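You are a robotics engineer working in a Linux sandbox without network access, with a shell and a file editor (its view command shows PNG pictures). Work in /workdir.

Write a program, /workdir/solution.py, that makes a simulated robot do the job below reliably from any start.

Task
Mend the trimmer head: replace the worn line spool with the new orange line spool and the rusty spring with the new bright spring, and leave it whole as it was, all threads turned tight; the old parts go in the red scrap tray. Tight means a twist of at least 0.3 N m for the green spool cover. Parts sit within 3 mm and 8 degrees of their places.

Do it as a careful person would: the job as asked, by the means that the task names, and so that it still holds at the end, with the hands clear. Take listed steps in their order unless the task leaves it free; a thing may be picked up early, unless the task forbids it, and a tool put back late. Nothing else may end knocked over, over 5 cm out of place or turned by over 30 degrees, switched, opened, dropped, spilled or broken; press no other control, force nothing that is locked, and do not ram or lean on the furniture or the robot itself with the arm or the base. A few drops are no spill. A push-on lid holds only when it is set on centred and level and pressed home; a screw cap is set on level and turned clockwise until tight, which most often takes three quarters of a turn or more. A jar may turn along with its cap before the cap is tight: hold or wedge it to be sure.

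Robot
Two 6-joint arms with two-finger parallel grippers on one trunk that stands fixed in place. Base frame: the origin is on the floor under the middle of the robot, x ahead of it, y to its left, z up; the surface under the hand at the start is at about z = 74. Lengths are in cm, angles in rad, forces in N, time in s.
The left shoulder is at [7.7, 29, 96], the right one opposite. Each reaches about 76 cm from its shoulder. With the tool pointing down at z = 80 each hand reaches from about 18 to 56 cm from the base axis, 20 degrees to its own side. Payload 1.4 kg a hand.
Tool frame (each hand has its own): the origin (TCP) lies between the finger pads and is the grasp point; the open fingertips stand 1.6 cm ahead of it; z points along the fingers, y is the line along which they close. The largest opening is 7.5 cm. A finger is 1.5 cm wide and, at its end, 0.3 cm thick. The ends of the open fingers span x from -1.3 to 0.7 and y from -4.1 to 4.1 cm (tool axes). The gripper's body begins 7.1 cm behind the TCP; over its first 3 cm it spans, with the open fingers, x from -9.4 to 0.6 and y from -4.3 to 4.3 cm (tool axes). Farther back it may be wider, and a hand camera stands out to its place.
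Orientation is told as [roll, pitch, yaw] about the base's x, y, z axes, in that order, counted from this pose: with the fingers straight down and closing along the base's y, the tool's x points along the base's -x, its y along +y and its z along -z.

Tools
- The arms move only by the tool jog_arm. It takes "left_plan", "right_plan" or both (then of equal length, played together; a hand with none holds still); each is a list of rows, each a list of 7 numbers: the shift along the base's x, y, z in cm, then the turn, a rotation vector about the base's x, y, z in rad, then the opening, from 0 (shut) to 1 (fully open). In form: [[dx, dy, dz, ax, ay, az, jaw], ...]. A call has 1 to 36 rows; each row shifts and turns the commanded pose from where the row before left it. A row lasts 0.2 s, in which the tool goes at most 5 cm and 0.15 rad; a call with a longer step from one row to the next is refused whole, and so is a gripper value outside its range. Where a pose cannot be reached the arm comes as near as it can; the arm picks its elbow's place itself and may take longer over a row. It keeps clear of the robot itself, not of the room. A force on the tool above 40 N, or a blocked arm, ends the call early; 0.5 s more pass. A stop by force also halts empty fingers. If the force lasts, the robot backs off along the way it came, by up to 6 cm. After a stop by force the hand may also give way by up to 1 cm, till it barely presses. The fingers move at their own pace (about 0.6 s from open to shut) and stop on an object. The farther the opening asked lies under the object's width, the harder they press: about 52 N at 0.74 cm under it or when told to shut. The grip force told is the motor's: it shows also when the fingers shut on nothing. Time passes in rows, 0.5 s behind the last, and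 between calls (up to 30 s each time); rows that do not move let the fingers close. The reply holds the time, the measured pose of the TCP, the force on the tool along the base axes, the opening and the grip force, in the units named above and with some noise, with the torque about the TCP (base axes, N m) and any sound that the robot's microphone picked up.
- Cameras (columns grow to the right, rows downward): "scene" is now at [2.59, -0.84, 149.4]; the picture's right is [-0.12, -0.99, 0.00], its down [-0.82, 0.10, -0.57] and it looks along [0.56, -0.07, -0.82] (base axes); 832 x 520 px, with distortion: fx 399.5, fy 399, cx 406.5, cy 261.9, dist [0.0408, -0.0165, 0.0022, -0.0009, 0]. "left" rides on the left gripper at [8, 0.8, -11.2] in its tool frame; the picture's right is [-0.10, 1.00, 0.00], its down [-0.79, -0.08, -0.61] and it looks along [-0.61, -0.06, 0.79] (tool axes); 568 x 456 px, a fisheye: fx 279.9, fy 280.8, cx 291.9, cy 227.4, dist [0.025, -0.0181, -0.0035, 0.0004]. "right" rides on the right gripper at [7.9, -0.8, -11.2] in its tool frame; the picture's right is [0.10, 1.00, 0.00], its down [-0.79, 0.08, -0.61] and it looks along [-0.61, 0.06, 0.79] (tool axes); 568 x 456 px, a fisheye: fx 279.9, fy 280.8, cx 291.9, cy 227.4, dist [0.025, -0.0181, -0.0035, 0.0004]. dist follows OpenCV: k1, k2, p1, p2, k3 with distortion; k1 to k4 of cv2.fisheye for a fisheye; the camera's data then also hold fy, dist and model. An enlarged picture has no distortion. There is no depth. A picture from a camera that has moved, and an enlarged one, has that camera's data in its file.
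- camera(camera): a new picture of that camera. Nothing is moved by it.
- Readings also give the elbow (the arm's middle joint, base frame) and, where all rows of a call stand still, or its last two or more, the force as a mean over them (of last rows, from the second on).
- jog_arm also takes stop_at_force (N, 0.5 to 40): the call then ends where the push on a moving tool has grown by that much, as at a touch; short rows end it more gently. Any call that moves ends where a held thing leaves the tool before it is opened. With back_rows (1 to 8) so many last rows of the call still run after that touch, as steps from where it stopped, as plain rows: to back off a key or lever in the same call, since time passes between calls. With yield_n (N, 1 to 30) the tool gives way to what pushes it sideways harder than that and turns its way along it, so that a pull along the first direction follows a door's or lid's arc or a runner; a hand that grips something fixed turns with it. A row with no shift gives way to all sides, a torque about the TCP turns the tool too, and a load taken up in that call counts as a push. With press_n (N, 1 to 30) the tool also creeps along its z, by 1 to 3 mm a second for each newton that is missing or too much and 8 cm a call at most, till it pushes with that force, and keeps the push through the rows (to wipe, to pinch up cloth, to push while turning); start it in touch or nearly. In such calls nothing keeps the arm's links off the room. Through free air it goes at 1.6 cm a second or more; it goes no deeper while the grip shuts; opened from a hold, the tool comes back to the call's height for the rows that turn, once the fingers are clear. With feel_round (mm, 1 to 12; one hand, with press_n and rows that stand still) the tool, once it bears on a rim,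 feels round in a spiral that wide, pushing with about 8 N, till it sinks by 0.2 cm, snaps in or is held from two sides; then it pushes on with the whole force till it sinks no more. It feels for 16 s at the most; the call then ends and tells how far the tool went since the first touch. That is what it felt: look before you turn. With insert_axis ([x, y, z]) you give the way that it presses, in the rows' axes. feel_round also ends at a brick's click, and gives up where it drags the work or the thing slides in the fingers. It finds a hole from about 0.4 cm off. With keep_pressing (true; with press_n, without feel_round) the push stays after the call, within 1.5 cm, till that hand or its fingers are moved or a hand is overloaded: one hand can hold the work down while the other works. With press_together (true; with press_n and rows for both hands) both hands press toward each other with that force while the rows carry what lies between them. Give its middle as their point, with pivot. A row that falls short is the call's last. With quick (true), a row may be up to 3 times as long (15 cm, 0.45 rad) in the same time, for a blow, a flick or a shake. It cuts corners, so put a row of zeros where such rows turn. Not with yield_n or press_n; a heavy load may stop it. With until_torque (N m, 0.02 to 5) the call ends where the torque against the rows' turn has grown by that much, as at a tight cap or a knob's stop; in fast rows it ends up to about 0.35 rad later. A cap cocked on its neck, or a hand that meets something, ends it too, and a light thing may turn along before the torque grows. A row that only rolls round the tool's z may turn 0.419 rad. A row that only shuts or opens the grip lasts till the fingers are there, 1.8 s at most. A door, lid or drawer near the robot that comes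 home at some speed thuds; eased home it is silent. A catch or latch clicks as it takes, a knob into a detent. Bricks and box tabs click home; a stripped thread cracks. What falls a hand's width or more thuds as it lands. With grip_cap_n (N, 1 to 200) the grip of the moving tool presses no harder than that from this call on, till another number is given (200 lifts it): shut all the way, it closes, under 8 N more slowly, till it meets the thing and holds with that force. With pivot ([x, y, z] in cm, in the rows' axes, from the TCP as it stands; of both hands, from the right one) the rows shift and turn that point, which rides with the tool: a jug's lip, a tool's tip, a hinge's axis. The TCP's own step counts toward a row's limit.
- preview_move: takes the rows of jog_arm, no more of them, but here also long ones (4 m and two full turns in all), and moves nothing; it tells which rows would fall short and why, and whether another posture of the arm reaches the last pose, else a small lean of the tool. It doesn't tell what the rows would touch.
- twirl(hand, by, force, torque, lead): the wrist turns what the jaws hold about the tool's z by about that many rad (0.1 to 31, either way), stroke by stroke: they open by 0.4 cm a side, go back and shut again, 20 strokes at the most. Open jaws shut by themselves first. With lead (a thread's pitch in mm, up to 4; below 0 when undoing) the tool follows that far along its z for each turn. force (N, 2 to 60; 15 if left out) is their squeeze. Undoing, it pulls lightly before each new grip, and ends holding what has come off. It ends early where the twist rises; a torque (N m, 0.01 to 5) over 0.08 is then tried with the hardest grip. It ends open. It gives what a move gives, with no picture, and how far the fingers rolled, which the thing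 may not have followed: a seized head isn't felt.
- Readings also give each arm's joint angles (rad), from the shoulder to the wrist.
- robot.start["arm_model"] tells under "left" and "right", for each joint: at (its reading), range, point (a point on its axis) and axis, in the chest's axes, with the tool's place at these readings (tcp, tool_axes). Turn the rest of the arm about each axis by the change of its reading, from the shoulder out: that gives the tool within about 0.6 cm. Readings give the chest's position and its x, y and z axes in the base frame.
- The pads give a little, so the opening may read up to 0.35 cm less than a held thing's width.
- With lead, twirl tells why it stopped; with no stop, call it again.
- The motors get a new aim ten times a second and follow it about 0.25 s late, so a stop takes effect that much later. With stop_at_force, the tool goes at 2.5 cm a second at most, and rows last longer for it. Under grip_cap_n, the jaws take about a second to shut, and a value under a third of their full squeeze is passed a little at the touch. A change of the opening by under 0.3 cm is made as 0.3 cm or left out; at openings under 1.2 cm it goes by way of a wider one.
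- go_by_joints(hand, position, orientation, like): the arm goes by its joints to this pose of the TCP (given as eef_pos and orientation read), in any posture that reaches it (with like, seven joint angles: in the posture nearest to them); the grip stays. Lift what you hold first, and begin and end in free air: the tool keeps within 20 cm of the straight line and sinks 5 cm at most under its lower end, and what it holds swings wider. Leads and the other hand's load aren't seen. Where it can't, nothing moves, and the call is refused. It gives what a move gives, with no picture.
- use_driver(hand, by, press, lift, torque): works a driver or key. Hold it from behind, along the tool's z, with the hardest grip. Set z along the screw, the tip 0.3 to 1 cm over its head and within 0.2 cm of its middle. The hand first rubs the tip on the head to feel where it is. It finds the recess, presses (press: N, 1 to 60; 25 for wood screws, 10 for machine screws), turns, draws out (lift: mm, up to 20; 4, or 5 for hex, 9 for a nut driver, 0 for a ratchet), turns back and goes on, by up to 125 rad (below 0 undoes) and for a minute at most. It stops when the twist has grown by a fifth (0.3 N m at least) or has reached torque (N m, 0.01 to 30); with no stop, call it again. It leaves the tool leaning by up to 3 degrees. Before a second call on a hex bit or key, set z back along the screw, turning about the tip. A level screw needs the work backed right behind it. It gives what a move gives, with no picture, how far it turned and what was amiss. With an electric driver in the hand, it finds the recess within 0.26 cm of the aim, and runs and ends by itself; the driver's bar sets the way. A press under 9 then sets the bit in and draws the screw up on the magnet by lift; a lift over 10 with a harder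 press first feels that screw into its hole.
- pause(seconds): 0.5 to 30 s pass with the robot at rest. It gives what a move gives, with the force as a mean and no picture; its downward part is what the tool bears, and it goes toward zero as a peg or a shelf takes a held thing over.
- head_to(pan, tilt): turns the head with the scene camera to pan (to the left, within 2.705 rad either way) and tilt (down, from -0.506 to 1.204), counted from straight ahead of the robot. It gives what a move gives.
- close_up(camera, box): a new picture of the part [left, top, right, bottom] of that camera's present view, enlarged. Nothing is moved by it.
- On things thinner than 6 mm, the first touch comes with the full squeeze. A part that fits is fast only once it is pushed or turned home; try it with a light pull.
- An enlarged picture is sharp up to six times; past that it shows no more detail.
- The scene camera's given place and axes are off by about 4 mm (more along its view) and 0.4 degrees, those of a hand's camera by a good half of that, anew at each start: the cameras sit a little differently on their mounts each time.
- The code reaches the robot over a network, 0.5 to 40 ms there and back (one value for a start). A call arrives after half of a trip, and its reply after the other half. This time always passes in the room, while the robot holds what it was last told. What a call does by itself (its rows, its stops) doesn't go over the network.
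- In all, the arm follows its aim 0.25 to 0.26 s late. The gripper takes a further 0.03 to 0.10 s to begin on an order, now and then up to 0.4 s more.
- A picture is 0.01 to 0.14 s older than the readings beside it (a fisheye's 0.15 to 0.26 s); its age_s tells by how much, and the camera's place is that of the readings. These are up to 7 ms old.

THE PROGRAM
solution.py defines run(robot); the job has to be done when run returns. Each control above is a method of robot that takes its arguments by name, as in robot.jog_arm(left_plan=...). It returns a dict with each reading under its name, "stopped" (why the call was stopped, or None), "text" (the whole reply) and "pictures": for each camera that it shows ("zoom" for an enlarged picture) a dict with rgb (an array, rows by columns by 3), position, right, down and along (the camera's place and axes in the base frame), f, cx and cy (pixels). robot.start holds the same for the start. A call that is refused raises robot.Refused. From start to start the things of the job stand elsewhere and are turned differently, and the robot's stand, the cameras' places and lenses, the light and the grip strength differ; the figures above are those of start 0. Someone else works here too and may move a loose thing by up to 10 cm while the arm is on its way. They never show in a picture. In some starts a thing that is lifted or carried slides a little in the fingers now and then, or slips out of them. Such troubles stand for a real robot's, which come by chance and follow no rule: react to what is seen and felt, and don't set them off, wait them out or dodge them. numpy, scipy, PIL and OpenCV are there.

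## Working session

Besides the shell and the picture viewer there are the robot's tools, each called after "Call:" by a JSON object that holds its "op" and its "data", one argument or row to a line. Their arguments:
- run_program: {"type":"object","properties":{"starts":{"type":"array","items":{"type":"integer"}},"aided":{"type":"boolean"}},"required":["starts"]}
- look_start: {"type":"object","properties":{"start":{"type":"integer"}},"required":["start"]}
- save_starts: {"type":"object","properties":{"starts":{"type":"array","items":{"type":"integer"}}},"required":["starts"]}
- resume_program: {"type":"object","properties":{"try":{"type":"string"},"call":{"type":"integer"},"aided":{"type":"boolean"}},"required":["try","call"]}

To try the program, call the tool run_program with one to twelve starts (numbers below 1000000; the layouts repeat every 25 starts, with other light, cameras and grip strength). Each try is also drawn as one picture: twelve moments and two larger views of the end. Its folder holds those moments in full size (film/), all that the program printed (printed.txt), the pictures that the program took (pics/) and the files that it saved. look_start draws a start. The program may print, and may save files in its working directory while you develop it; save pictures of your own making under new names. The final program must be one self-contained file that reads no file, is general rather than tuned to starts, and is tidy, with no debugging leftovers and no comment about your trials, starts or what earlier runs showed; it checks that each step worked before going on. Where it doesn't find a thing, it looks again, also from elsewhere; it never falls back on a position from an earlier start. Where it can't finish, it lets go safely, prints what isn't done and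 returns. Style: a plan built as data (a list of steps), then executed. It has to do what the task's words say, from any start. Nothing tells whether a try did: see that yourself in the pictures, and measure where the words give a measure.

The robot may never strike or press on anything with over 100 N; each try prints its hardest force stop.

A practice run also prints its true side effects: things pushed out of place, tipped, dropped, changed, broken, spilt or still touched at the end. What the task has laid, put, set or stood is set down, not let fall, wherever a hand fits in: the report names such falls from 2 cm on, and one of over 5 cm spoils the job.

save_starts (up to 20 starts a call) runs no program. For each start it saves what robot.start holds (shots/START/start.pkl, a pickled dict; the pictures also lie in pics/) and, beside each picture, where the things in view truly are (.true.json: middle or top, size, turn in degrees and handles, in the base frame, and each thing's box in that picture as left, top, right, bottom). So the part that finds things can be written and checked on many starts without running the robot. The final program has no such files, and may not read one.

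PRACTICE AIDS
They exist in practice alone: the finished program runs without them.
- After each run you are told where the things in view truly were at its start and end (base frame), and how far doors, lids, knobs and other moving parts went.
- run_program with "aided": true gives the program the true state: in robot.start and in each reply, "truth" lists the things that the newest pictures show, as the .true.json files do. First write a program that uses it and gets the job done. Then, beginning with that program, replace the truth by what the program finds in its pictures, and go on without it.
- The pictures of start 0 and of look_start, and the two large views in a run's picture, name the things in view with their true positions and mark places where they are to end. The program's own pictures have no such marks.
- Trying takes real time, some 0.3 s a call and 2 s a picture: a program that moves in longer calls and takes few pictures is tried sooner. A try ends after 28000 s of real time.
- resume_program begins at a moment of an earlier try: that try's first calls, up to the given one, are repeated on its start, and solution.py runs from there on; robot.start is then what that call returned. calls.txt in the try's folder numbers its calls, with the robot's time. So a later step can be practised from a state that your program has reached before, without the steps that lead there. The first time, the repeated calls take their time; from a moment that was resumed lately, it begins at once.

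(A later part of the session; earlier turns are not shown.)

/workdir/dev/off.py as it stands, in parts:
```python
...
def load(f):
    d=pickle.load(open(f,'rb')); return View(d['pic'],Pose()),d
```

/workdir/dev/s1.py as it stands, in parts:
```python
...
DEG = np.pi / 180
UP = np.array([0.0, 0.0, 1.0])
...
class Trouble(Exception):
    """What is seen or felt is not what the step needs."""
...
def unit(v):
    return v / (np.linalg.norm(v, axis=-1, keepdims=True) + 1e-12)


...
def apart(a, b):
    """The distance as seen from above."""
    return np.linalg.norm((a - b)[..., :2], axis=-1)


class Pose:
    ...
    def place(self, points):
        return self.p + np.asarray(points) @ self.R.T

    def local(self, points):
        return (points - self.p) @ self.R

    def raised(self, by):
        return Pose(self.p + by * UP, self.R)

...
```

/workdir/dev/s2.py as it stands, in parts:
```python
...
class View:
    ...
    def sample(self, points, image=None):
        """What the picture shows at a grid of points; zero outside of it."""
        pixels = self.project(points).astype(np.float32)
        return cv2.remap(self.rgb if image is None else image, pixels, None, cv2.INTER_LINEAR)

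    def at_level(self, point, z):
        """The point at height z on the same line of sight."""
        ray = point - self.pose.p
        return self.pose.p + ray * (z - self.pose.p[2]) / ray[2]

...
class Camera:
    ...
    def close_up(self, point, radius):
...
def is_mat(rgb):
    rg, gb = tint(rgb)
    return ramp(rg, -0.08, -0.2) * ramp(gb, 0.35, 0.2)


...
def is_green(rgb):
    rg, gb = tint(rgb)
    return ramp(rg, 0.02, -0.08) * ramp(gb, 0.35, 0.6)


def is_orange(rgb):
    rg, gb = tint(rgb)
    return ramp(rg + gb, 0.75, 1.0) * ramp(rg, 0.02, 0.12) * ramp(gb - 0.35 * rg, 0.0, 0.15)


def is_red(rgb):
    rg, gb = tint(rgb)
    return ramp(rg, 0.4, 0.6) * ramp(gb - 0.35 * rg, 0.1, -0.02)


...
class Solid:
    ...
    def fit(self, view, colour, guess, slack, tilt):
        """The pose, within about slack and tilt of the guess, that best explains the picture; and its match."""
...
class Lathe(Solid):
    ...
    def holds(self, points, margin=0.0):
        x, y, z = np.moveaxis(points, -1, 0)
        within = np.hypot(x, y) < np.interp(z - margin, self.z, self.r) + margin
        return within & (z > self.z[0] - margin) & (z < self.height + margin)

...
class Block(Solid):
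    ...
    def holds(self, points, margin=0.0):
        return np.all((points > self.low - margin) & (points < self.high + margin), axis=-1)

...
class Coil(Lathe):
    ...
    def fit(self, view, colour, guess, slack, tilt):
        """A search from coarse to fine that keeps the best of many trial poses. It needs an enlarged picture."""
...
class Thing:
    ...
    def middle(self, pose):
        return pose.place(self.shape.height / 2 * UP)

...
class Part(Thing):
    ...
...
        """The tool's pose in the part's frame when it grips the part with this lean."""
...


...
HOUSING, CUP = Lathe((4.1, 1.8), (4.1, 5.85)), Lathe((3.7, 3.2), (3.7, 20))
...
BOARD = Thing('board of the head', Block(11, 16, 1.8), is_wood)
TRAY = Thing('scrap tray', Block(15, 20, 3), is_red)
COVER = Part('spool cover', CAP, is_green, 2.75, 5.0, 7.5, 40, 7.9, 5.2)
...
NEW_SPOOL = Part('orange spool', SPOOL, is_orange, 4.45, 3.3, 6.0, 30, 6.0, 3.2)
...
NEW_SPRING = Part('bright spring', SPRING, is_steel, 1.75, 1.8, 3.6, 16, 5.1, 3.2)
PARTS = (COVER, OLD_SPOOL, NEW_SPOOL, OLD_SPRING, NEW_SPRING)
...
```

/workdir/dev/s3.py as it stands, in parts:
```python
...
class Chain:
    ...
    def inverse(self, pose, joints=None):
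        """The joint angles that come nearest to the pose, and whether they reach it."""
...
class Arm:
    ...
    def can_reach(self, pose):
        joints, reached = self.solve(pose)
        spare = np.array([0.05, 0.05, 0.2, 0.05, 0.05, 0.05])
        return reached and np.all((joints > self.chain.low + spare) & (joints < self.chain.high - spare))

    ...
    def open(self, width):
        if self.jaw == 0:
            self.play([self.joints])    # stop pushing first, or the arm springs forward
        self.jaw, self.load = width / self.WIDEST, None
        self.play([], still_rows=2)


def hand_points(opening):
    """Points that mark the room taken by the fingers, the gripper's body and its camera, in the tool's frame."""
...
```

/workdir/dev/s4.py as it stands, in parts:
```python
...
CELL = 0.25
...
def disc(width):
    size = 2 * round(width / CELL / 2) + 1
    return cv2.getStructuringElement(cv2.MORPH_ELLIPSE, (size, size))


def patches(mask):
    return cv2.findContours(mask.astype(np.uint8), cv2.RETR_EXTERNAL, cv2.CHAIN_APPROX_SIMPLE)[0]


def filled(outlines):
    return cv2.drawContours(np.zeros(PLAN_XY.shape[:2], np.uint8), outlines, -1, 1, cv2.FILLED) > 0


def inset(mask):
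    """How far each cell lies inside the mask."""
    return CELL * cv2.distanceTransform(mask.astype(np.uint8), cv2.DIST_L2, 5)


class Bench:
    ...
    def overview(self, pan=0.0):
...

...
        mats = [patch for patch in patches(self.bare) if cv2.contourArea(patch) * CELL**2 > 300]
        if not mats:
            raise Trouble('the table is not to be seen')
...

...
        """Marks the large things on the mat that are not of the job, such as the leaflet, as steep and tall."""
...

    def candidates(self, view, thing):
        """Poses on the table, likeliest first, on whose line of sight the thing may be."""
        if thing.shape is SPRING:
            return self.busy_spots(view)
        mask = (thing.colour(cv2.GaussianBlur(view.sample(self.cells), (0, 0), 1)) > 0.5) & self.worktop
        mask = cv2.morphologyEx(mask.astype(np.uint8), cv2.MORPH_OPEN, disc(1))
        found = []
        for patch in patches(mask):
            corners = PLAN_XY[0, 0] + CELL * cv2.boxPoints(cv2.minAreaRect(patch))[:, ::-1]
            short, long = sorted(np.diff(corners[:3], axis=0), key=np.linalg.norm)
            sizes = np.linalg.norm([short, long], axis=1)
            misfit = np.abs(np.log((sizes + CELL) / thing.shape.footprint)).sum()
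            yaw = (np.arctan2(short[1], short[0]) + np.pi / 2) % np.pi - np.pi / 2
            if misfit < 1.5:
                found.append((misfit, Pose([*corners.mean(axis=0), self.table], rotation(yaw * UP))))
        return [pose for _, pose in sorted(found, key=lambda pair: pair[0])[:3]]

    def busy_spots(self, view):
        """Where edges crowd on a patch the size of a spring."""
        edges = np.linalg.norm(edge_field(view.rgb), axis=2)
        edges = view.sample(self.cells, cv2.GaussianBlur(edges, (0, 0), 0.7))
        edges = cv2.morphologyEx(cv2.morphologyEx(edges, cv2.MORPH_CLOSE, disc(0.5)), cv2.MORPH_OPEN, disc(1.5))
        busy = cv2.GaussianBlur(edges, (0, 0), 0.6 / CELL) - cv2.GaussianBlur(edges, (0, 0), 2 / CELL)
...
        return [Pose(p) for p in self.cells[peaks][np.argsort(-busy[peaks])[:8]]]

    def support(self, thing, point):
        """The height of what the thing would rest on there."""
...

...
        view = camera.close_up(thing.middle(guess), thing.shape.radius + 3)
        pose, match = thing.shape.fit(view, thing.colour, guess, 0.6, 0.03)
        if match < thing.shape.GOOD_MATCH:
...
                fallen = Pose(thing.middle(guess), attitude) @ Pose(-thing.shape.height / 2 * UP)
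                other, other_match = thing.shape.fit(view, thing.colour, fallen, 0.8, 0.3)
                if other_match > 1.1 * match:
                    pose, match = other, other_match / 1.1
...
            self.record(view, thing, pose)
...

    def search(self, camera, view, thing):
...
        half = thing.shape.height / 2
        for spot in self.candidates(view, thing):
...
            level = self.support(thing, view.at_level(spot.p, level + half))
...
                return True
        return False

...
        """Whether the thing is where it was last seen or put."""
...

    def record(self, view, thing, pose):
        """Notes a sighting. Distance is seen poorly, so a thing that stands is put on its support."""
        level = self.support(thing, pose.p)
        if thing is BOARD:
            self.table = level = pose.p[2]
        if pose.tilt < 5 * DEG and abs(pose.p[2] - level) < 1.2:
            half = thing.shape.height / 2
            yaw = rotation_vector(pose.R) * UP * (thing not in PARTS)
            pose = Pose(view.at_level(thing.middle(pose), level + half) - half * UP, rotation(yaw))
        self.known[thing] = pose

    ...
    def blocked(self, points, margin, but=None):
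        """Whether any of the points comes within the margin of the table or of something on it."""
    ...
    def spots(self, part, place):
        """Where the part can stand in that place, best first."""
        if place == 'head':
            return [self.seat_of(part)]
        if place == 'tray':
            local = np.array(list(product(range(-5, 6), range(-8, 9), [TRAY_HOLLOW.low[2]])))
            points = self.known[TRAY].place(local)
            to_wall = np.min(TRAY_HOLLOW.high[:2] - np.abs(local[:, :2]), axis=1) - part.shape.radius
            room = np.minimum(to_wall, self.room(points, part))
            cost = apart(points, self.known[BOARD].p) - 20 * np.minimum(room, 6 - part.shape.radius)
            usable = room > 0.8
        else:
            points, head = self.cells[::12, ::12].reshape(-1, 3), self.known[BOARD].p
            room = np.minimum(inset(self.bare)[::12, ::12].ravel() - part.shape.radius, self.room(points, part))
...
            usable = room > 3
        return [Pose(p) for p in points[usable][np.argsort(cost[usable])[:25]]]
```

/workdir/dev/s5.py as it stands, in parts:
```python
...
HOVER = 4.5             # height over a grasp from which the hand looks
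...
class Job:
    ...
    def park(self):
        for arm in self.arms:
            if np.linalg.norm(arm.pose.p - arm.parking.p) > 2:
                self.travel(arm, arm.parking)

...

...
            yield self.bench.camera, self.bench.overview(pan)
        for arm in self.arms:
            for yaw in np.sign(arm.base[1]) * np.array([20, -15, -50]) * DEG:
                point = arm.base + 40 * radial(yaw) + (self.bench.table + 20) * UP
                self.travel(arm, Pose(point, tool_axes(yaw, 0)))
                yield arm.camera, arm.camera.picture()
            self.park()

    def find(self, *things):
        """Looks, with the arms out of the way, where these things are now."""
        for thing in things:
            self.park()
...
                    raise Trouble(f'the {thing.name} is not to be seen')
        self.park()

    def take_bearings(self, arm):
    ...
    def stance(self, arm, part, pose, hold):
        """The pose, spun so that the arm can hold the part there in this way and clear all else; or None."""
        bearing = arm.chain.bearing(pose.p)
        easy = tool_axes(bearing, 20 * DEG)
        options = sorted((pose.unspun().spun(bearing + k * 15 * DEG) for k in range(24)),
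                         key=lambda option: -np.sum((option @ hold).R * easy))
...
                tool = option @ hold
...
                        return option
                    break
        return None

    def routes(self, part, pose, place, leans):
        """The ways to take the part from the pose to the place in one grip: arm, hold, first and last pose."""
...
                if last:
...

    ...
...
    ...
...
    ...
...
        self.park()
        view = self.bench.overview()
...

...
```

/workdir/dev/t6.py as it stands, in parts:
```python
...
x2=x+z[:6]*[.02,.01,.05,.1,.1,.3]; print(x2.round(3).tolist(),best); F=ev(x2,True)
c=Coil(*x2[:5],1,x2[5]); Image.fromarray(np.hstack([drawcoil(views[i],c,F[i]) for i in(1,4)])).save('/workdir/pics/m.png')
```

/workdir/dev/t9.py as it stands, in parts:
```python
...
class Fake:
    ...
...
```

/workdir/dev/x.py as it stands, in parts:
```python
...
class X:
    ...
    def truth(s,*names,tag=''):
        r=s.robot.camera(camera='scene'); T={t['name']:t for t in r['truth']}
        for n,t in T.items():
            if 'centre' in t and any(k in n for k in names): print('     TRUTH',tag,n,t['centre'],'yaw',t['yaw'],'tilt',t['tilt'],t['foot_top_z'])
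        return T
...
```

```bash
        spots = self.bench.spots(part, place)
        for lean, arm in product(leans, self.nearest_first(self.known[BOARD].p)):
            hold = part.hold(lean * DEG)
            first = self.stance(arm, part, pose, hold)
            for spot in spots if first else ():
                last = self.stance(arm, part, spot, hold)
                if last:
                    yield arm, hold, first, last

    def next_leg(self, part, place):
        """The route to the place, or else to a spot on the mat from which there is one."""
        direct, steep = range(20, 46, 3), range(20, 63, 3)
        for route in self.routes(part, self.known[part], place, direct):
            return place, route
        for route in self.routes(part, self.known[part], 'mat', steep):
            if any(self.routes(part, route[-1], place, direct)):
                return 'mat', route
        raise Trouble(f'no hand can take the {part.name} from where it is to the {place}')

    # ------------------------------------------------------------ taking up and setting down

    def pick(self, arm, part, pose, hold):
        spin = pose.unspun().inverse() @ pose
        in_head = self.bench.place_of(part) == 'head'
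        arm.open(part.opening)
        self.travel(arm, (pose @ hold).raised(HOVER))
        for slack, height in ((0.9, 1.5), (0.4, 0)):
            if in_head:
                self.take_bearings(arm)
            else:
                pose = self.sight(arm, part, pose, slack) @ spin
            arm.go((pose @ hold).raised(height), pace=0.7)
        arm.settle(pose @ hold, 0.1)
        arm.grip(part)
        arm.load, arm.hold = part, hold

    def release(self, arm):
        part = arm.load
        if not arm.grips(part):
            raise Trouble(f'the {part.name} has slipped from the grip')
        self.known[part] = (arm.pose @ arm.hold.inverse()).unspun()
        arm.open(part.opening)
        arm.go(arm.pose.raised(HOVER), pace=0.8)

    def insert(self, arm, seat):
        """Lines the load up over the head and lowers it into its seat."""
        part = arm.load
        over = seat.raised(part.entry - part.seat + 0.5)
        self.travel(arm, (over @ arm.hold).raised(1.8))
        for attempt in range(ATTEMPTS):
            for _ in range(4):
                self.take_bearings(arm)
                self.check_hold(arm)
                shift, turn = arm.pose.way_to(over @ arm.hold)
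                near = np.linalg.norm(shift) < 0.25 and np.linalg.norm(turn) < 0.04
                if not near:
                    arm.go(over @ arm.hold, pace=0.4)
                arm.settle(over @ arm.hold, 0.06)
                if near:
                    break
            arm.slide((seat @ arm.hold).raised(-0.4 - 0.3 * attempt), pace=0.3)
            if arm.pose.p[2] - (seat @ arm.hold).p[2] < 0.3:
                return
            arm.slide((over @ arm.hold).raised(1), pace=0.5)
        raise Trouble(f'the {part.name} does not go into its seat')

    def set_down(self, arm, spot, place):
        """Looks whether the spot is still free, and lowers the load until it stands."""
        self.travel(arm, (spot @ arm.hold).raised(HOVER))
        self.check_hold(arm)
        view = arm.camera.picture()
        if place == 'tray':
            tray = TRAY.fit(view, self.known[TRAY], slack=1.2)
            if not tray:
                raise Trouble('the scrap tray is not where it was')
            spot = Pose(tray.place(self.known[TRAY].local(spot.p)), spot.R)
        elif not self.is_bare(view, arm, spot):
            raise Trouble(f'something is in the way of the {arm.load.name}')
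        self.lower(arm, spot @ arm.hold)

    @staticmethod
    def is_bare(view, arm, spot):
        shape = arm.load.shape
        points = np.vstack([spot.p + r * circle(int(8 * r)) for r in np.arange(0.5, shape.radius + 1.5, 0.7)])
        rays = points[:, None] + (view.pose.p - points)[:, None] * np.linspace(0, 1, 40)[:, None]
        hidden = shape.holds(arm.hold.place(arm.pose.local(rays)), 0.5).any(axis=1)
        colours = view.sample(points[None], cv2.GaussianBlur(view.rgb, (0, 0), 2))[0]
        return np.sum((is_mat(colours) < 0.3) & colours.any(axis=1) & ~hidden) < 6

    def lower(self, arm, tool):
        """Lowers the tool to about this pose, until what it holds stops it."""
        arm.go(tool.raised(1.2), pace=1.0)
        arm.settle(tool.raised(1.2), 0.2)
        for depth in np.arange(0.4, 2.5, 0.4):
            arm.slide(tool.raised(-depth), pace=0.3)
            if arm.pose.p[2] > tool.p[2] - depth + 0.3:
                return
        raise Trouble(f'the {arm.load.name} meets nothing to stand on')

    def set_aside(self, arm):
        for spot in self.bench.spots(arm.load, 'mat'):
            last = self.stance(arm, arm.load, spot, arm.hold)
            if last:
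                self.set_down(arm, last, 'mat')
                self.release(arm)
                return
        raise Trouble(f'there is no room for the {arm.load.name}')

    def let_go(self):
        """Sets down what the hands still carry, opens them and takes them away."""
        for arm in self.arms:
            arm.rest()
            if arm.load and arm.grips(arm.load):
                self.set_aside(arm)
            elif arm.jaw == 0:
                arm.open(min(arm.width + 2, Arm.WIDEST))
        self.park()

    # ------------------------------------------------------------ turning the cover

    def collar_pose(self, arm, height, yaw):
        head = self.known[BOARD].p
        return Pose(head).raised(height).spun(arm.chain.bearing(head) + yaw) @ COVER.hold(20 * DEG)

    def turning_arm(self):
        """The arm nearest to the head, and how far it can turn the cover to either side."""
        arm = self.nearest_first(self.known[BOARD].p)[0]
        for span in np.arange(60, 10, -6) * DEG:
            if all(arm.solve(self.collar_pose(arm, COVER.seat + 1.5, yaw))[1] for yaw in (-span, span)):
                return arm, span
        raise Trouble('the head is out of reach')

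    def take_collar(self, arm, height, yaw):
        """Goes round the cover with open fingers and grips it; gives the height at which it is seen."""
        if apart(arm.pose.p, self.known[BOARD].p) > 2:
            arm.open(COVER.opening)
            self.travel(arm, self.collar_pose(arm, height + HOVER, 0))
            self.take_bearings(arm)
            arm.go(self.collar_pose(arm, height + 1, 0), pace=1.0)
        else:
            arm.go(arm.pose.raised(1), pace=1.0)
        arm.go(self.collar_pose(arm, height + 1, yaw))
        height = self.cover_height(arm, height)
        arm.go(self.collar_pose(arm, height, yaw), pace=0.7)
        arm.settle(self.collar_pose(arm, height, yaw), 0.12)
        arm.grip(COVER)
        return height

    def cover_height(self, arm, height):
        head = Pose(self.known[BOARD].p)
        cover = COVER.fit(self.take_bearings(arm), head.raised(height), slack=0.5, tilt=0.05)
        if not cover or apart(cover.p, head.p) > 0.7 or cover.tilt > 8 * DEG:
            raise Trouble('the cover does not sit square on the head')
        return cover.p[2] - head.p[2]

    def turn_cover(self, arm, yaw, rise):
        """Turns the held cover to this yaw with a light pull or push; gives the twist that is felt."""
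        pinch = Pose(PINCH * UP)
        start = arm.pose @ pinch
        end = Pose(start.p, self.collar_pose(arm, 0, yaw).R)
        turn = start.way_to(end)[1][2]
        shares = np.linspace(0, 1, int(abs(turn) / (4 * DEG)) + 2)[1:]
        arm.follow([pose.raised(rise) @ pinch.inverse() for pose in start.line_to(end, shares)])
        if not arm.grips(COVER):
            raise Trouble('the fingers have slipped off the cover')
        return -np.sign(turn) * arm.torque[2]

    def unscrew(self):
        """Turns the cover until it lifts off; gives the arm that then holds it."""
        arm, span = self.turning_arm()
        height = COVER_HOME
        for stroke in range(int(4 * np.pi / span)):
            height = self.take_collar(arm, height, -span)
            gripped_at = arm.pose.p[2]
            for yaw in np.linspace(-span, span, 7)[1:]:
                twist = self.turn_cover(arm, yaw, rise=0.4)
                if arm.pose.p[2] > gripped_at + 0.6 or (stroke and twist > 0.6):
                    break
            seated = arm.pose
            arm.slide(seated.raised(1.5), pace=0.3)
            if arm.pose.p[2] > gripped_at + 0.9:
                arm.load, arm.hold = COVER, COVER.hold(20 * DEG)
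                arm.go(self.collar_pose(arm, height + 1.8, 0))
                return arm
            arm.open(COVER.opening)
        raise Trouble('the cover does not come off')

    # ------------------------------------------------------------ the steps

    def survey(self):
        self.park()
        self.bench.overview()
        self.bench.map_clutter()
        self.find(BOARD, TRAY, COVER, NEW_SPOOL, NEW_SPRING)
        self.bench.map_clutter()
        for part in (OLD_SPOOL, OLD_SPRING):
            self.known[part] = self.bench.seat_of(part)

    def take_off_cover(self):
        self.find(COVER)
        if self.bench.place_of(COVER) == 'head':
            self.set_aside(self.unscrew())
        self.bring(COVER, 'mat')

    def bring(self, part, place):
        for _ in range(4):
            self.find(part, *[TRAY] * (place == 'tray'))
            if self.bench.place_of(part) == place:
                return
            self.find(*[other for other in PARTS if other is not part and self.bench.place_of(other) == 'mat'])
            stop, (arm, hold, first, last) = self.next_leg(part, place)
            self.pick(arm, part, first, hold)
            if stop == 'head':
                self.insert(arm, last)
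            else:
                self.set_down(arm, last, stop)
            self.release(arm)
        raise Trouble(f'the {part.name} is not yet in its place')

    def tighten_cover(self):
        self.bring(COVER, 'head')
        arm, span = self.turning_arm()
        height, felt = COVER.seat, [0.2]
        for _ in range(int(4 * np.pi / span)):
            height = self.take_collar(arm, height, span)
            yaw, gain = span, 0
            while yaw > -span + DEG and gain < TIGHT:
                yaw = max(-span, yaw - (12 if gain < 0.1 else 4) * DEG)
                felt.append(self.turn_cover(arm, yaw, rise=-0.3))
                gain = felt[-1] - np.clip(np.median(felt), 0.1, 0.3)
            arm.open(COVER.opening)
            if gain >= TIGHT:
                arm.go(arm.pose.raised(2), pace=0.8)
                if self.cover_height(arm, height) > COVER_HOME + 0.3:
                    raise Trouble('the cover binds before it is home')
                return
        raise Trouble('the cover does not get tight')

    def check_all(self):
        self.find(TRAY, COVER, OLD_SPOOL, OLD_SPRING)
        for part in (OLD_SPOOL, OLD_SPRING):
            if self.bench.place_of(part) != 'tray':
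                self.bring(part, 'tray')
        if self.bench.place_of(COVER) != 'head':
            raise Trouble('the cover is not on the head')


# ---------------------------------------------------------------- the plan

PLAN = [
    ('find the head, the tray and the new parts', Job.survey),
    ('unscrew the cover and set it aside', Job.take_off_cover),
    ('put the worn spool in the scrap tray', Job.bring, OLD_SPOOL, 'tray'),
    ('put the rusty spring in the scrap tray', Job.bring, OLD_SPRING, 'tray'),
    ('set the bright spring on its post', Job.bring, NEW_SPRING, 'head'),
    ('set the orange spool over the spring', Job.bring, NEW_SPOOL, 'head'),
    ('set the cover on and screw it tight', Job.tighten_cover),
    ('take the hands away and look the work over', Job.check_all),
]


def carry_out(job, title, step, *arguments):
    """Each step begins by looking how things stand, so after trouble it is simply taken again."""
    for _ in range(ATTEMPTS):
        try:
            job.let_go()
            step(job, *arguments)
            return True
        except (Trouble, job.bench.robot.Refused) as trouble:
            print(f'Trouble in "{title}": {trouble}')
    return False


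def run(robot):
    job = Job(robot)
    for number, entry in enumerate(PLAN):
        if not carry_out(job, *entry):
            job.let_go()
            print('Not done: ' + '; '.join(title for title, *_ in PLAN[number:]))
            return
        print('Done: ' + entry[0])
E
python3 - <<'E'
s=open('/workdir/dev/s2.py').read()
s=s.replace("""    SPIN_SLACK = 0.001
""","""    SPIN_SLACK = 0.001
    FALLEN = [rotation(tilt * DEG * axis) for tilt, count in ((25, 6), (55, 8), (90, 12), (125, 8), (180, 1))
              for axis in circle(count)]
""")
s=s.replace("""        self.radius, self.height = self.r.max(), self.z[-1]
""","""        self.radius, self.height = self.r.max(), self.z[-1]
        self.footprint = np.full(2, 2 * self.radius)

    def skin(self):
        return np.vstack([r * circle(12) + z * UP for r, z in zip([0.5 * self.r[0], *self.r], [0, *self.z])])
""")
s=s.replace("""    SPIN_SLACK = 0.08
""","""    SPIN_SLACK = 0.08
    FALLEN = []
""")
s=s.replace("""np.hypot(depth, length) / 2, height
""","""np.hypot(depth, length) / 2, height
        self.footprint = np.array([depth, length])
""")
s=s.replace("""    STAGES = (""","""    FALLEN = [rotation(np.pi / 2 * axis) for axis in circle(12)[:6]]
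    STAGES = (""")
s=s.replace("""    seat: float             # and where it rests in it
""","""    seat: float             # and where it rests in it

    def hold(self, lean):
        \"\"\"The tool's pose in the part's frame when it grips the part with this lean.\"\"\"
        return Pose(self.grip_height * UP, tool_axes(0, lean)) @ Pose(-PINCH * UP)
""")
s=s.replace("of the grasp point over the foot","of the point over the foot that the fingers pinch")
s=s.replace("is_green, 3.3,","is_green, 2.75,").replace(", 5.0, 3.3, 6.0",", 4.45, 3.3, 6.0").replace(", 2.3, 1.8, 3.6",", 1.75, 1.8, 3.6")
s=s.replace("THREAD_PITCH = 0.3\n","PINCH = 0.6                 # how far ahead of the TCP the fingers pinch\n")
open('/workdir/dev/s2.py','w').write(s)
E
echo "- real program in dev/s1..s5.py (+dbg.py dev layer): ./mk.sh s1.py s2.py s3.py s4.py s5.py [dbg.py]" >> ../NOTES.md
cat > off.py <<'E'
for k in '12345': exec(compile(open(f'/workdir/dev/s{k}.py').read(),f's{k}.py','exec'))
import pickle,glob,time,sys
from PIL import Image
np.set_printoptions(precision=2,suppress=True,linewidth=200)
def load(f):
    d=pickle.load(open(f,'rb')); return View(d['pic'],Pose()),d
E
cat > t9.py <<'E'
exec(open('off.py').read())
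class Fake:
    def __init__(s,d): s.d=d; s.start=pickle.load(open('/workdir/shots/%s/start.pkl'%d.split('start')[1],'rb'))
    def head_to(s,**k): pass
    def pause(s,**k): return s.start
    def camera(s,camera): return {'pictures':{'scene':load(s.d+'/full.pkl')[1]['pic']}}
for d in sorted(glob.glob('/workdir/runs/01[89]_*')):
    job=Job(Fake(d)); b=job.bench; v=b.overview(); b.map_clutter()
    T={t['name']:np.array(t.get('centre',[0,0,0])) for t in load(d+'/full.pkl')[1]['truth']}
    B=T['green spool cover']*[1,1,0]+[0,0,74]; out=[]
    truth={BOARD:B+[0,0,.9],TRAY:B+[3.5,-38,1.5],COVER:T['green spool cover'],NEW_SPOOL:T['orange line spool'],NEW_SPRING:T['bright spring']}
    for th,c in truth.items():
        C=b.candidates(v,th); e=[apart(v.at_level(p.p,c[2]),c) for p in C]
        out.append('%d/%d %.1f'%(np.argmin(e),len(e),min(e)) if e else 'NONE')
        b.known[th]=Pose(c-th.shape.height/2*UP)
    b.map_clutter()
    for p in (OLD_SPOOL,OLD_SPRING): b.known[p]=b.seat_of(p)
    t=time.time(); arm,span=job.turning_arm(); o2=['%s%d'%(arm.name[0],round(span/DEG))]
    for part,place in((COVER,'mat'),(OLD_SPOOL,'tray'),(OLD_SPRING,'tray'),(NEW_SPRING,'head'),(NEW_SPOOL,'head'),(COVER,'head')):
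        for k in range(3):
            try: stop,(arm,hold,first,last)=job.next_leg(part,place)
            except Trouble as e: o2.append('FAIL'); b.known[part]=b.spots(part,place)[0]; break
            yo=lambda p:round((rotation_vector(p.R)[2]-arm.chain.bearing(p.p))/DEG)
            o2.append('%s%d'%(arm.name[0],round(180-hold.tilt/DEG))+('(%d,%d)'%(yo(first),yo(last)) if yo(first) or yo(last) else '')+('@%d,%d'%tuple(last.p[:2]) if stop!='head' else '')); b.known[part]=last.unspun()
            if stop==place: break
    print(d[-7:],out,' '.join(o2),'%.1fs'%(time.time()-t))
E
python3 t9.py
```

```text
_start0 ['0/1 0.3', '0/1 0.1', '0/1 0.9', '0/1 0.8', '0/8 0.7'] l60 l20@34,3 r23@53,-32 r23@55,-40 l20 l26 l20 7.6s
_start1 ['NONE', '0/1 0.1', 'NONE', '0/1 0.8', '2/8 1.4'] l60 l20@34,3 r23@53,-32 r23@55,-40 l20 l20 l20 7.8s
start10 ['0/1 0.5', '0/1 0.3', '0/1 1.2', '0/1 0.9', '0/8 1.0'] l60 l20@34,3 r23@53,-32 r23@55,-40 l20 l20 l20 7.3s
start11 ['0/1 0.4', '0/1 0.9', '0/1 0.6', '0/2 0.7', '1/8 1.2'] l60 l20@34,3 r23@53,-32 r23@55,-40 l20 l20 l20 7.1s
_start2 ['0/2 0.7', '0/1 0.6', '0/1 1.2', '0/2 0.9', '0/8 1.0'] l60 l20@34,3 r23@53,-32 r23@55,-40 l20 l20 l20 6.9s
_start3 ['0/2 0.3', '0/1 0.7', '0/1 0.6', '0/2 0.7', '2/8 0.2'] l60 l20@34,3 r23@53,-32 r23@55,-40 l20 l20 l20 7.1s
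_start4 ['0/1 0.2', '0/1 0.4', '0/1 0.9', '0/1 0.6', '5/8 0.2'] l60 l20@34,6 r38@53,-22 r38@55,-30 l20 l20 l20 22.9s
_start5 ['0/1 0.7', '0/1 0.7', '0/1 0.5', '0/2 0.5', '0/8 1.5'] l60 l20@34,3 r23@53,-32 r23@55,-40 l23 l20 l20 6.8s
_start6 ['0/1 0.9', '0/1 1.0', '0/1 1.1', '0/2 0.9', '3/8 1.7'] r60 r20@34,-6 r20@53,-42 r20@55,-50 l29 l29 r20 1.0s
_start7 ['0/1 1.3', '0/1 1.1', '0/1 2.2', '0/1 1.9', '0/8 1.8'] l60 l20@34,3 r23@53,-32 r23@55,-40 l20 l20 l20 6.6s
_start8 ['0/1 1.0', '0/1 0.7', '0/1 1.1', '0/2 0.8', '0/8 1.4'] l60 l20@34,3 r23@53,-32 r23@55,-40 l20 l47@37,-12 l20 l20 9.8s
_start9 ['0/1 0.4', '0/1 0.3', '0/1 0.9', '0/2 0.7', '0/8 0.7'] l60 l20@34,6 r38@53,-22 r38@55,-30 l20 l20 l20 22.5s
start12 ['0/1 0.8', '0/1 0.5', '0/1 1.6', '0/1 1.5', '0/8 1.0'] l60 l20@34,3 r23@53,-32 r23@55,-40 l20 l20 l20 6.2s
start13 ['0/1 1.1', '0/1 1.6', '0/1 0.2', '0/1 0.6', '0/8 0.6'] r60 r20@34,-12 r20@53,-47 r20@55,-55 r20 l35 r20 0.9s
start14 ['0/2 1.1', '0/1 1.9', '0/1 0.1', '0/1 0.2', '1/8 1.1'] r60 r20@37,-12 r20@53,-52 r20@52,-60 r20 r29 r20 0.8s
start15 ['0/2 0.3', '0/1 0.6', '0/1 1.3', '0/3 1.2', '1/8 0.4'] l60 l20@34,6 r38@53,-22 r38@55,-30 l20 l29 l20 23.5s
start16 ['0/1 0.5', '0/1 0.2', '0/1 0.6', '0/1 0.3', '1/8 1.2'] l60 l20@34,3 r23@53,-32 r23@55,-40 l20 l20 l20 6.4s
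start17 ['0/1 0.7', '0/1 1.0', '0/1 0.8', '0/2 1.0', '0/8 1.4'] l60 l20@34,9 r38@53,-22 r38@55,-30 l20 l20 l20 23.2s
start18 ['0/1 1.2', '0/1 1.8', '0/1 1.1', '0/2 1.5', '0/8 1.1'] l60 l20@37,9 r38@53,-22 r38@55,-30 l20 l20 l20 21.0s
start19 ['0/1 0.9', '0/1 0.7', '0/1 0.6', '0/1 0.1', '0/8 1.2'] r60 r20@34,-6 r20@53,-42 r20@55,-50 l29 l29 r20 0.9s
start20 ['0/1 0.2', '0/1 0.2', '0/1 1.3', '0/1 1.1', '0/8 0.6'] r60 r20@34,-9 r20@53,-47 r20@55,-55 r20 r23 r20 0.2s
start22 ['0/1 0.7', '0/1 0.5', '0/1 1.8', '0/1 1.7', '0/8 0.5'] l60 l20@34,6 r38@53,-22 r38@55,-30 l20 l32 l20 21.8s
start23 ['0/1 0.3', '0/1 0.5', '0/2 1.1', '0/3 1.2', '0/8 0.8'] r60 r20@34,-6 r20@53,-42 r20@55,-50 l29 l29 r20 0.7s
start24 ['0/1 0.8', '0/1 1.2', '0/1 0.1', '0/2 0.4', '0/8 0.6'] r60 r20@37,-6 r20@53,-42 r20@55,-50 r20 l29 r20 0.6s
```

```bash
cd /workdir/dev; ls ../runs/018_start0/pics; cat ../runs/018_start0/calls.txt | cut -c1-150; df -h /workdir | tail -1; python3 - <<'E'
s=open('s4.py').read()
a=s.index("    def map_clutter"); b=s.index("    def candidates")
s=s[:a]+'''    def map_worktop(self):
        mats = [patch for patch in patches(self.bare) if cv2.contourArea(patch) * CELL**2 > 300]
        if not mats:
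            raise Trouble('the table is not to be seen')
        self.worktop = inset(filled([cv2.convexHull(np.vstack(mats))])) > 1

    def map_clutter(self, view):
        """Marks the large things on the mat that are not of the job, such as the leaflet, as steep and tall."""
        plan = view.sample(self.cells)
        other = self.worktop & ~self.bare & (is_green(plan) + is_orange(plan) + is_red(plan) < 0.5)
        other &= ~BOARD.shape.holds(self.known[BOARD].local(self.cells), 2.5)
        other = cv2.morphologyEx(filled(patches(other)).astype(np.uint8), cv2.MORPH_OPEN, disc(3))
        large = filled([patch for patch in patches(other) if cv2.contourArea(patch) * CELL**2 > 100])
        self.worktop, self.clutter = self.worktop & ~large, np.minimum(4 * inset(large), 30)

'''+s[b:]
s=s.replace("""        busy *= self.worktop
        peaks = (busy == cv2.dilate(busy, disc(5))) & (busy > 0.02)""","""        busy *= self.worktop * (0.5 + cv2.GaussianBlur(is_mat(view.sample(self.cells)), (0, 0), 2 / CELL) ** 3)
        peaks = (busy == cv2.dilate(busy, disc(5))) & (busy > 0.015)""")
s=s.replace("""            cost = apart(points, head - 14 * unit(head * [1, 1, 0])) - 2 * np.minimum(room, 6)
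""","""            handy = head - 14 * unit(head * [1, 1, 0])
            cost = apart(points, handy) + 0.3 * apart(points, self.known[part].p) - 2 * np.minimum(room, 6)
""")
open('s4.py','w').write(s)
s=open('s5.py').read()
s=s.replace("""        self.bench.overview()
        self.bench.map_clutter()
        self.find(BOARD, TRAY, COVER, NEW_SPOOL, NEW_SPRING)
        self.bench.map_clutter()
""","""        view = self.bench.overview()
        self.bench.map_worktop()
        self.find(BOARD)
        self.bench.map_clutter(view)
        self.find(TRAY, COVER, NEW_SPOOL, NEW_SPRING)
""")
a=s.index("        for spare, option in product((2, 0)"); b=s.index("    def routes")
s=s[:a]+'''        for spare in (2, 0):
            for option in options[:9]:
                tool = option @ hold
                if not self.bench.blocked(tool.place(hand_points(part.opening + spare)), 0.3, but=part):
                    if arm.can_reach(tool) and arm.can_reach(tool.raised(HOVER)):
                        return option
                    break
        return None

'''+s[b:]
s=s.replace("""        self.park()
        view = self.bench.overview()
        for thing in things:
            if not self.bench.confirm(view, thing) and not self.bench.search(self.bench.camera, view, thing):
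                if not any(self.bench.search(camera, other, thing) for camera, other in self.other_views()):
                    raise Trouble(f'the {thing.name} is not to be seen')
                self.park()
                view = self.bench.overview()
""","""        for thing in things:
            self.park()
            if not self.bench.confirm(thing):
                if not any(self.bench.search(camera, view, thing) for camera, view in self.views()):
                    raise Trouble(f'the {thing.name} is not to be seen')
        self.park()
""")
s=s.replace('''    def other_views(self):
        """Pictures from elsewhere: with the head turned, then from each hand held over the table."""
        for pan in (0.4, -0.4):''','''    def views(self):
        """Pictures of the table: straight ahead, with the head turned, then from each hand held over it."""
        for pan in (0.0, 0.3, -0.3):''')
s=s.replace("""            stop, (arm, hold""","""            self.bench.overview()
            stop, (arm, hold""")
s=s.replace("""            self.set_aside(self.unscrew())""","""            self.bench.overview()
            self.set_aside(self.unscrew())""")
open('s5.py','w').write(s)
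s=open('s4.py').read()
a=s.index("    def inspect("); b=s.index("    def record(")
s=s[:a]+'''    def inspect(self, camera, thing, guess):
        """Whether a close-up shows the thing near the guess, as guessed or fallen over."""
        view = camera.close_up(thing.middle(guess), thing.shape.radius + 3)
        pose, match = thing.shape.fit(view, thing.colour, guess, 0.6, 0.03)
        if match < thing.shape.GOOD_MATCH:
            for attitude in thing.shape.FALLEN:
                fallen = Pose(thing.middle(guess), attitude) @ Pose(-thing.shape.height / 2 * UP)
                other, other_match = thing.shape.fit(view, thing.colour, fallen, 0.8, 0.3)
                if other_match > 1.1 * match:
                    pose, match = other, other_match / 1.1
        if match >= thing.shape.LEAST_MATCH:
            self.record(view, thing, pose)
        return match >= thing.shape.LEAST_MATCH

    def search(self, camera, view, thing):
        """Whether the thing is found in the view."""
        half = thing.shape.height / 2
        for spot in self.candidates(view, thing):
            level = self.support(thing, view.at_level(spot.p, self.table + CUP.z[0] + half))
            level = self.support(thing, view.at_level(spot.p, level + half))
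            if self.inspect(camera, thing, Pose(view.at_level(spot.p, level + half) - half * UP, spot.R)):
                return True
        return False

    def confirm(self, thing):
        """Whether the thing is where it was last seen or put."""
        if self.gaze != 0:
            self.overview()
        return thing in self.known and self.inspect(self.camera, thing, self.known[thing])

'''+s[b:]
open('s4.py','w').write(s)
E
cat > dbg.py <<'E'


# ======== development layer
import pickle, time, traceback
np.set_printoptions(precision=2, suppress=True, linewidth=220)
NAMES = {'spool cover': 'green spool cover', 'worn spool': 'worn line spool', 'orange spool': 'orange line spool', 'rusty spring': 'rusty spring', 'bright spring': 'bright spring', 'scrap tray': 'red scrap tray'}
class Spy:
    def __init__(s, robot):
        s._r = robot; s.start = robot.start; s.Refused = robot.Refused; s.n = 0; s.t = 0; s.truth = {}; s.pics = 0; s.log = []; s.t0 = time.time()
    def __getattr__(s, name):
        def call(**kw):
            r = getattr(s._r, name)(**kw); s.n += 1; s.t = r.get('t', s.t); s.last = r
            if r.get('pictures'): s.pics += 1; s.picn = s.n
            if 'truth' in r: s.truth = {t['name']: t for t in r['truth']}
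            ex = {k: v for k, v in r.items() if not k.startswith(('left', 'right', 'chest', 'head', 't', 'pictures', 'stopped'))}
            if ex: say('  EXTRA', ex)
            if r.get('stopped'): say('  STOPPED', r['stopped'], r.get('left_width'), r.get('right_width'))
            return r
        return call
def say(*a): print('[%d %.0fs]' % (SPY.n, SPY.t), *a)
def tru(th):
    t = SPY.truth.get(NAMES.get(th.name)); return (t['centre'], t['yaw'], t['tilt']) if t else ''
def wrap(cls, name, after=None, before=None):
    f = getattr(cls, name)
    def g(*a, **k):
        if before: before(*a, **k)
        r = f(*a, **k)
        if after: after(r, *a, **k)
        return r
    setattr(cls, name, g)
def fitted(r, shape, view, colour, guess, slack, tilt):
    th = [t for t in (*PARTS, BOARD, TRAY) if t.shape is shape and t.colour is colour][0]
    if tilt > 0.2 and r[1] < shape.LEAST_MATCH: return
    SPY.log.append(dict(n=SPY.picn, k=SPY.pics, thing=th.name, view=(view.pose.p, view.pose.R), guess=(guess.p, guess.R), slack=slack, tilt=tilt, fit=(r[0].p, r[0].R), match=r[1], truth=tru(th)))
    say('   fit#%d' % SPY.pics, 'S' if view.pose.p[2] > 130 else 'H', th.name[:12], 'm%.2f' % r[1], th.middle(r[0]), 'd', r[0].p - guess.p, 'ax', np.degrees(r[0].R[:2, 2]).round(1), tru(th))
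wrap(Solid, 'fit', fitted); wrap(Coil, 'fit', fitted)
def held(arm): return (arm.load.middle(arm.pose @ arm.hold.inverse()), tru(arm.load), 'w', arm.width) if arm.load else ()
wrap(Job, 'next_leg', lambda r, job, part, place: say('LEG', part.name, r[0], r[1][0].name, 'lean', round(180 - r[1][1].tilt / DEG), r[1][2].p, r[1][3].p))
wrap(Job, 'check_hold', lambda r, job, arm: say('  hold', arm.hold.p, 'lean %.1f' % (180 - arm.hold.tilt / DEG), arm.width))
wrap(Arm, 'grip', lambda r, arm, part: say('  grip', arm.pose.p, arm.width, tru(part)))
wrap(Job, 'release', lambda r, job, arm: say('  released'), lambda job, arm: say('  release', *held(arm)))
wrap(Arm, 'slide', lambda r, arm, pose, pace: pace <= 0.3 and say('  slid, short by', arm.pose.p - pose.p, *held(arm)), lambda arm, pose, pace: pace <= 0.3 and arm.load and say('  slide from', *held(arm)))
TW = []
wrap(Job, 'turn_cover', lambda r, job, arm, yaw, rise: TW.append('%.2f' % r))
def flush(arm, *a):
    if TW: say('  twists', ' '.join(TW), arm.pose.p, tru(COVER)); TW.clear()
wrap(Arm, 'open', None, flush); wrap(Job, 'travel', None, lambda job, arm, goal: flush(arm))
_run = run
def run(robot):
    global SPY
    SPY = Spy(robot)
    try: _run(SPY)
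    except Exception: traceback.print_exc(file=__import__('sys').stdout)
    finally:
        pickle.dump(SPY.log, open('fits.pkl', 'wb')); print('real %.0fs, pics %d' % (time.time() - SPY.t0, SPY.pics))
E
sed -i 's/v=b.overview(); b.map_clutter()/v=b.overview(); b.map_worktop()/; s/^    b.map_clutter()$//; s/        b.known\[th\]=Pose(c-th.shape.height\/2\*UP)/&\n        if th is BOARD: b.map_clutter(v)/' t9.py; python3 t9.py | cut -c1-150 | sed -n '1,12p'; python3 - <<'E'
s=open('/workdir/dev/dbg.py').read()
s=s.replace("def say(*a): print('[%d %.0fs]' % (SPY.n, SPY.t), *a)","""LOG = open('log.txt', 'w')
import builtins
def say(*a): builtins.print('[%d %.0fs]' % (SPY.n, SPY.t), *a, file=LOG, flush=True)
def print(*a):
    say(*a)
    if not a[0].startswith('Done'): builtins.print('[%d]' % SPY.n, *a)""")
open('/workdir/dev/dbg.py','w').write(s)
E
./mk.sh s1.py s2.py s3.py s4.py s5.py dbg.py
```

```text
000_left.json
000_left.png
000_right.json
000_right.png
000_scene.json
000_scene.png
005_scene.json
005_scene.png
006_zoom.json
006_zoom.png
007_zoom.json
007_zoom.png
008_zoom.json
008_zoom.png
009_zoom.json
009_zoom.png
1 3.4 s jog_arm
2 6.7 s jog_arm
3 7.8 s head_to
4 7.8 s camera
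5 8.1 s close_up
6 8.4 s close_up
7 8.7 s close_up
8 9.1 s close_up
/dev/vda        252G  2.1G   80G   3% /
Still running in the background as job /tmp/bash_jobs.1000/f796a7bcc424 (pid 3402).
```

Call:
{"op": "run_program", "data": {
  "starts": [0],
  "aided": true
}}

```text
start 0: the program ran to its end; ended at 9 s after 8 calls; force stops 0; side effects: none; picture: runs/020_start0/film.png
truly, at the start (base frame, cm): bright spring middle [48.6, 27.4, 75.4], turned 79.0 degrees; orange line spool middle [62.1, 15.1, 76.9], turned 174.0 degrees; green spool cover middle [51.0, 3.0, 80.2], turned -90.0 degrees; worn line spool middle [51.0, 3.0, 80.1], turned -90.0 degrees; trimmer scrap top [54.5, -35.0, 74.4], turned -90.0 degrees; red scrap tray middle [54.5, -35.0, 75.5], turned -90.0 degrees
truly, at the end (base frame, cm): bright spring middle [48.6, 27.4, 75.4], turned 79.0 degrees; orange line spool middle [62.1, 15.1, 76.9], turned 174.0 degrees; green spool cover middle [51.0, 3.0, 80.2], turned -90.0 degrees; worn line spool middle [51.0, 3.0, 80.1], turned -90.0 degrees; trimmer scrap top [54.5, -35.0, 74.4], turned -90.0 degrees; red scrap tray middle [54.5, -35.0, 75.5], turned -90.0 degrees
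```

```bash
cd /workdir/dev; ps aux | grep -v grep | grep python | cut -c1-150; cat /tmp/bash_jobs.1000/f796a7bcc424/stderr | tail; tail -15 /tmp/bash_jobs.1000/f796a7bcc424/stdout; kill -- -$(cat /tmp/bash_jobs.1000/f796a7bcc424/pid); timeout 60 python3 -u t9.py | cut -c1-170
```

```text
007_zoom.json
007_zoom.png
008_zoom.json
008_zoom.png
009_zoom.json
009_zoom.png
1 3.4 s jog_arm
2 6.7 s jog_arm
3 7.8 s head_to
4 7.8 s camera
5 8.1 s close_up
6 8.4 s close_up
7 8.7 s close_up
8 9.1 s close_up
/dev/vda        252G  2.1G   80G   3% /
```

```bash
cd /workdir/dev; cat > t10.py <<'E'
s=open('t9.py').read(); s=s[:s.index("    for p in (OLD_SPOOL")]
ims=[]
exec(s+"""    print(d[-7:],out); im=v.sample(b.cells); im[~b.worktop]*=0.5; im[...,0][b.clutter>0]=255; ims.append(cv2.resize(im[::-1,::-1].astype(np.uint8),None,fx=.4,fy=.4,interpolation=cv2.INTER_AREA))
""")
Image.fromarray(np.vstack([np.hstack(ims[i:i+4]) for i in range(0,24,4)])).save('/workdir/pics/m.png')
E
timeout 100 python3 t10.py; grep -n "map_clutter" t9.py
```

```text
_start0 ['0/3 0.3', 'NONE', '0/1 0.9', '0/1 0.8', '0/8 0.7']
_start1 ['0/3 0.2', 'NONE', '0/1 1.1', '0/2 0.8', '0/8 1.5']
start10 ['0/3 0.5', 'NONE', '0/1 1.2', '0/1 0.9', '0/8 1.6']
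start11 ['0/3 0.4', 'NONE', '0/1 0.6', '0/2 0.7', '0/8 1.4']
_start2 ['0/3 0.7', 'NONE', '0/1 1.2', '0/3 0.9', '0/8 1.2']
_start3 ['0/3 0.3', 'NONE', '0/1 0.6', '0/2 0.7', '0/8 0.2']
_start4 ['0/3 0.2', 'NONE', '0/1 0.9', '0/1 0.6', '1/8 1.2']
_start5 ['0/3 0.7', 'NONE', '0/1 0.5', '0/2 0.5', '0/8 1.7']
_start6 ['0/3 0.9', 'NONE', '0/1 1.1', '0/2 0.9', '0/8 1.9']
_start7 ['0/3 1.3', 'NONE', '0/1 2.2', '0/1 1.9', '0/8 1.8']
_start8 ['0/3 1.0', 'NONE', '0/1 1.1', '0/2 0.8', '0/8 1.4']
_start9 ['0/3 0.4', 'NONE', '0/1 0.9', '0/2 0.7', '0/8 0.7']
start12 ['0/3 0.8', 'NONE', '0/1 1.6', '0/1 1.5', '0/8 0.9']
start13 ['1/3 1.1', 'NONE', '0/1 0.2', '0/2 0.6', '0/8 0.2']
start14 ['0/2 1.1', 'NONE', '0/1 0.1', '0/1 0.2', '1/8 1.3']
start15 ['0/2 0.3', 'NONE', '0/1 1.3', '0/3 1.2', '1/8 0.4']
start16 ['0/3 0.5', 'NONE', '0/1 0.6', '0/1 0.3', '0/8 1.4']
start17 ['0/3 0.7', 'NONE', '0/1 0.8', '0/2 1.0', '1/8 1.6']
start18 ['0/3 1.2', 'NONE', '0/1 1.1', '0/2 1.5', '0/8 1.3']
start19 ['0/3 0.9', 'NONE', '0/1 0.6', '0/1 0.1', '0/8 1.4']
start20 ['0/3 0.2', 'NONE', '0/1 1.3', '0/1 1.1', '0/8 0.8']
start22 ['0/3 0.7', 'NONE', '0/1 1.8', '0/1 1.7', '0/8 0.5']
start23 ['0/3 0.3', 'NONE', '0/2 1.1', '0/3 1.2', '0/8 0.8']
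start24 ['0/3 0.8', 'NONE', '0/1 0.1', '0/2 0.4', '0/8 0.6']
16:        if th is BOARD: b.map_clutter(v)
```

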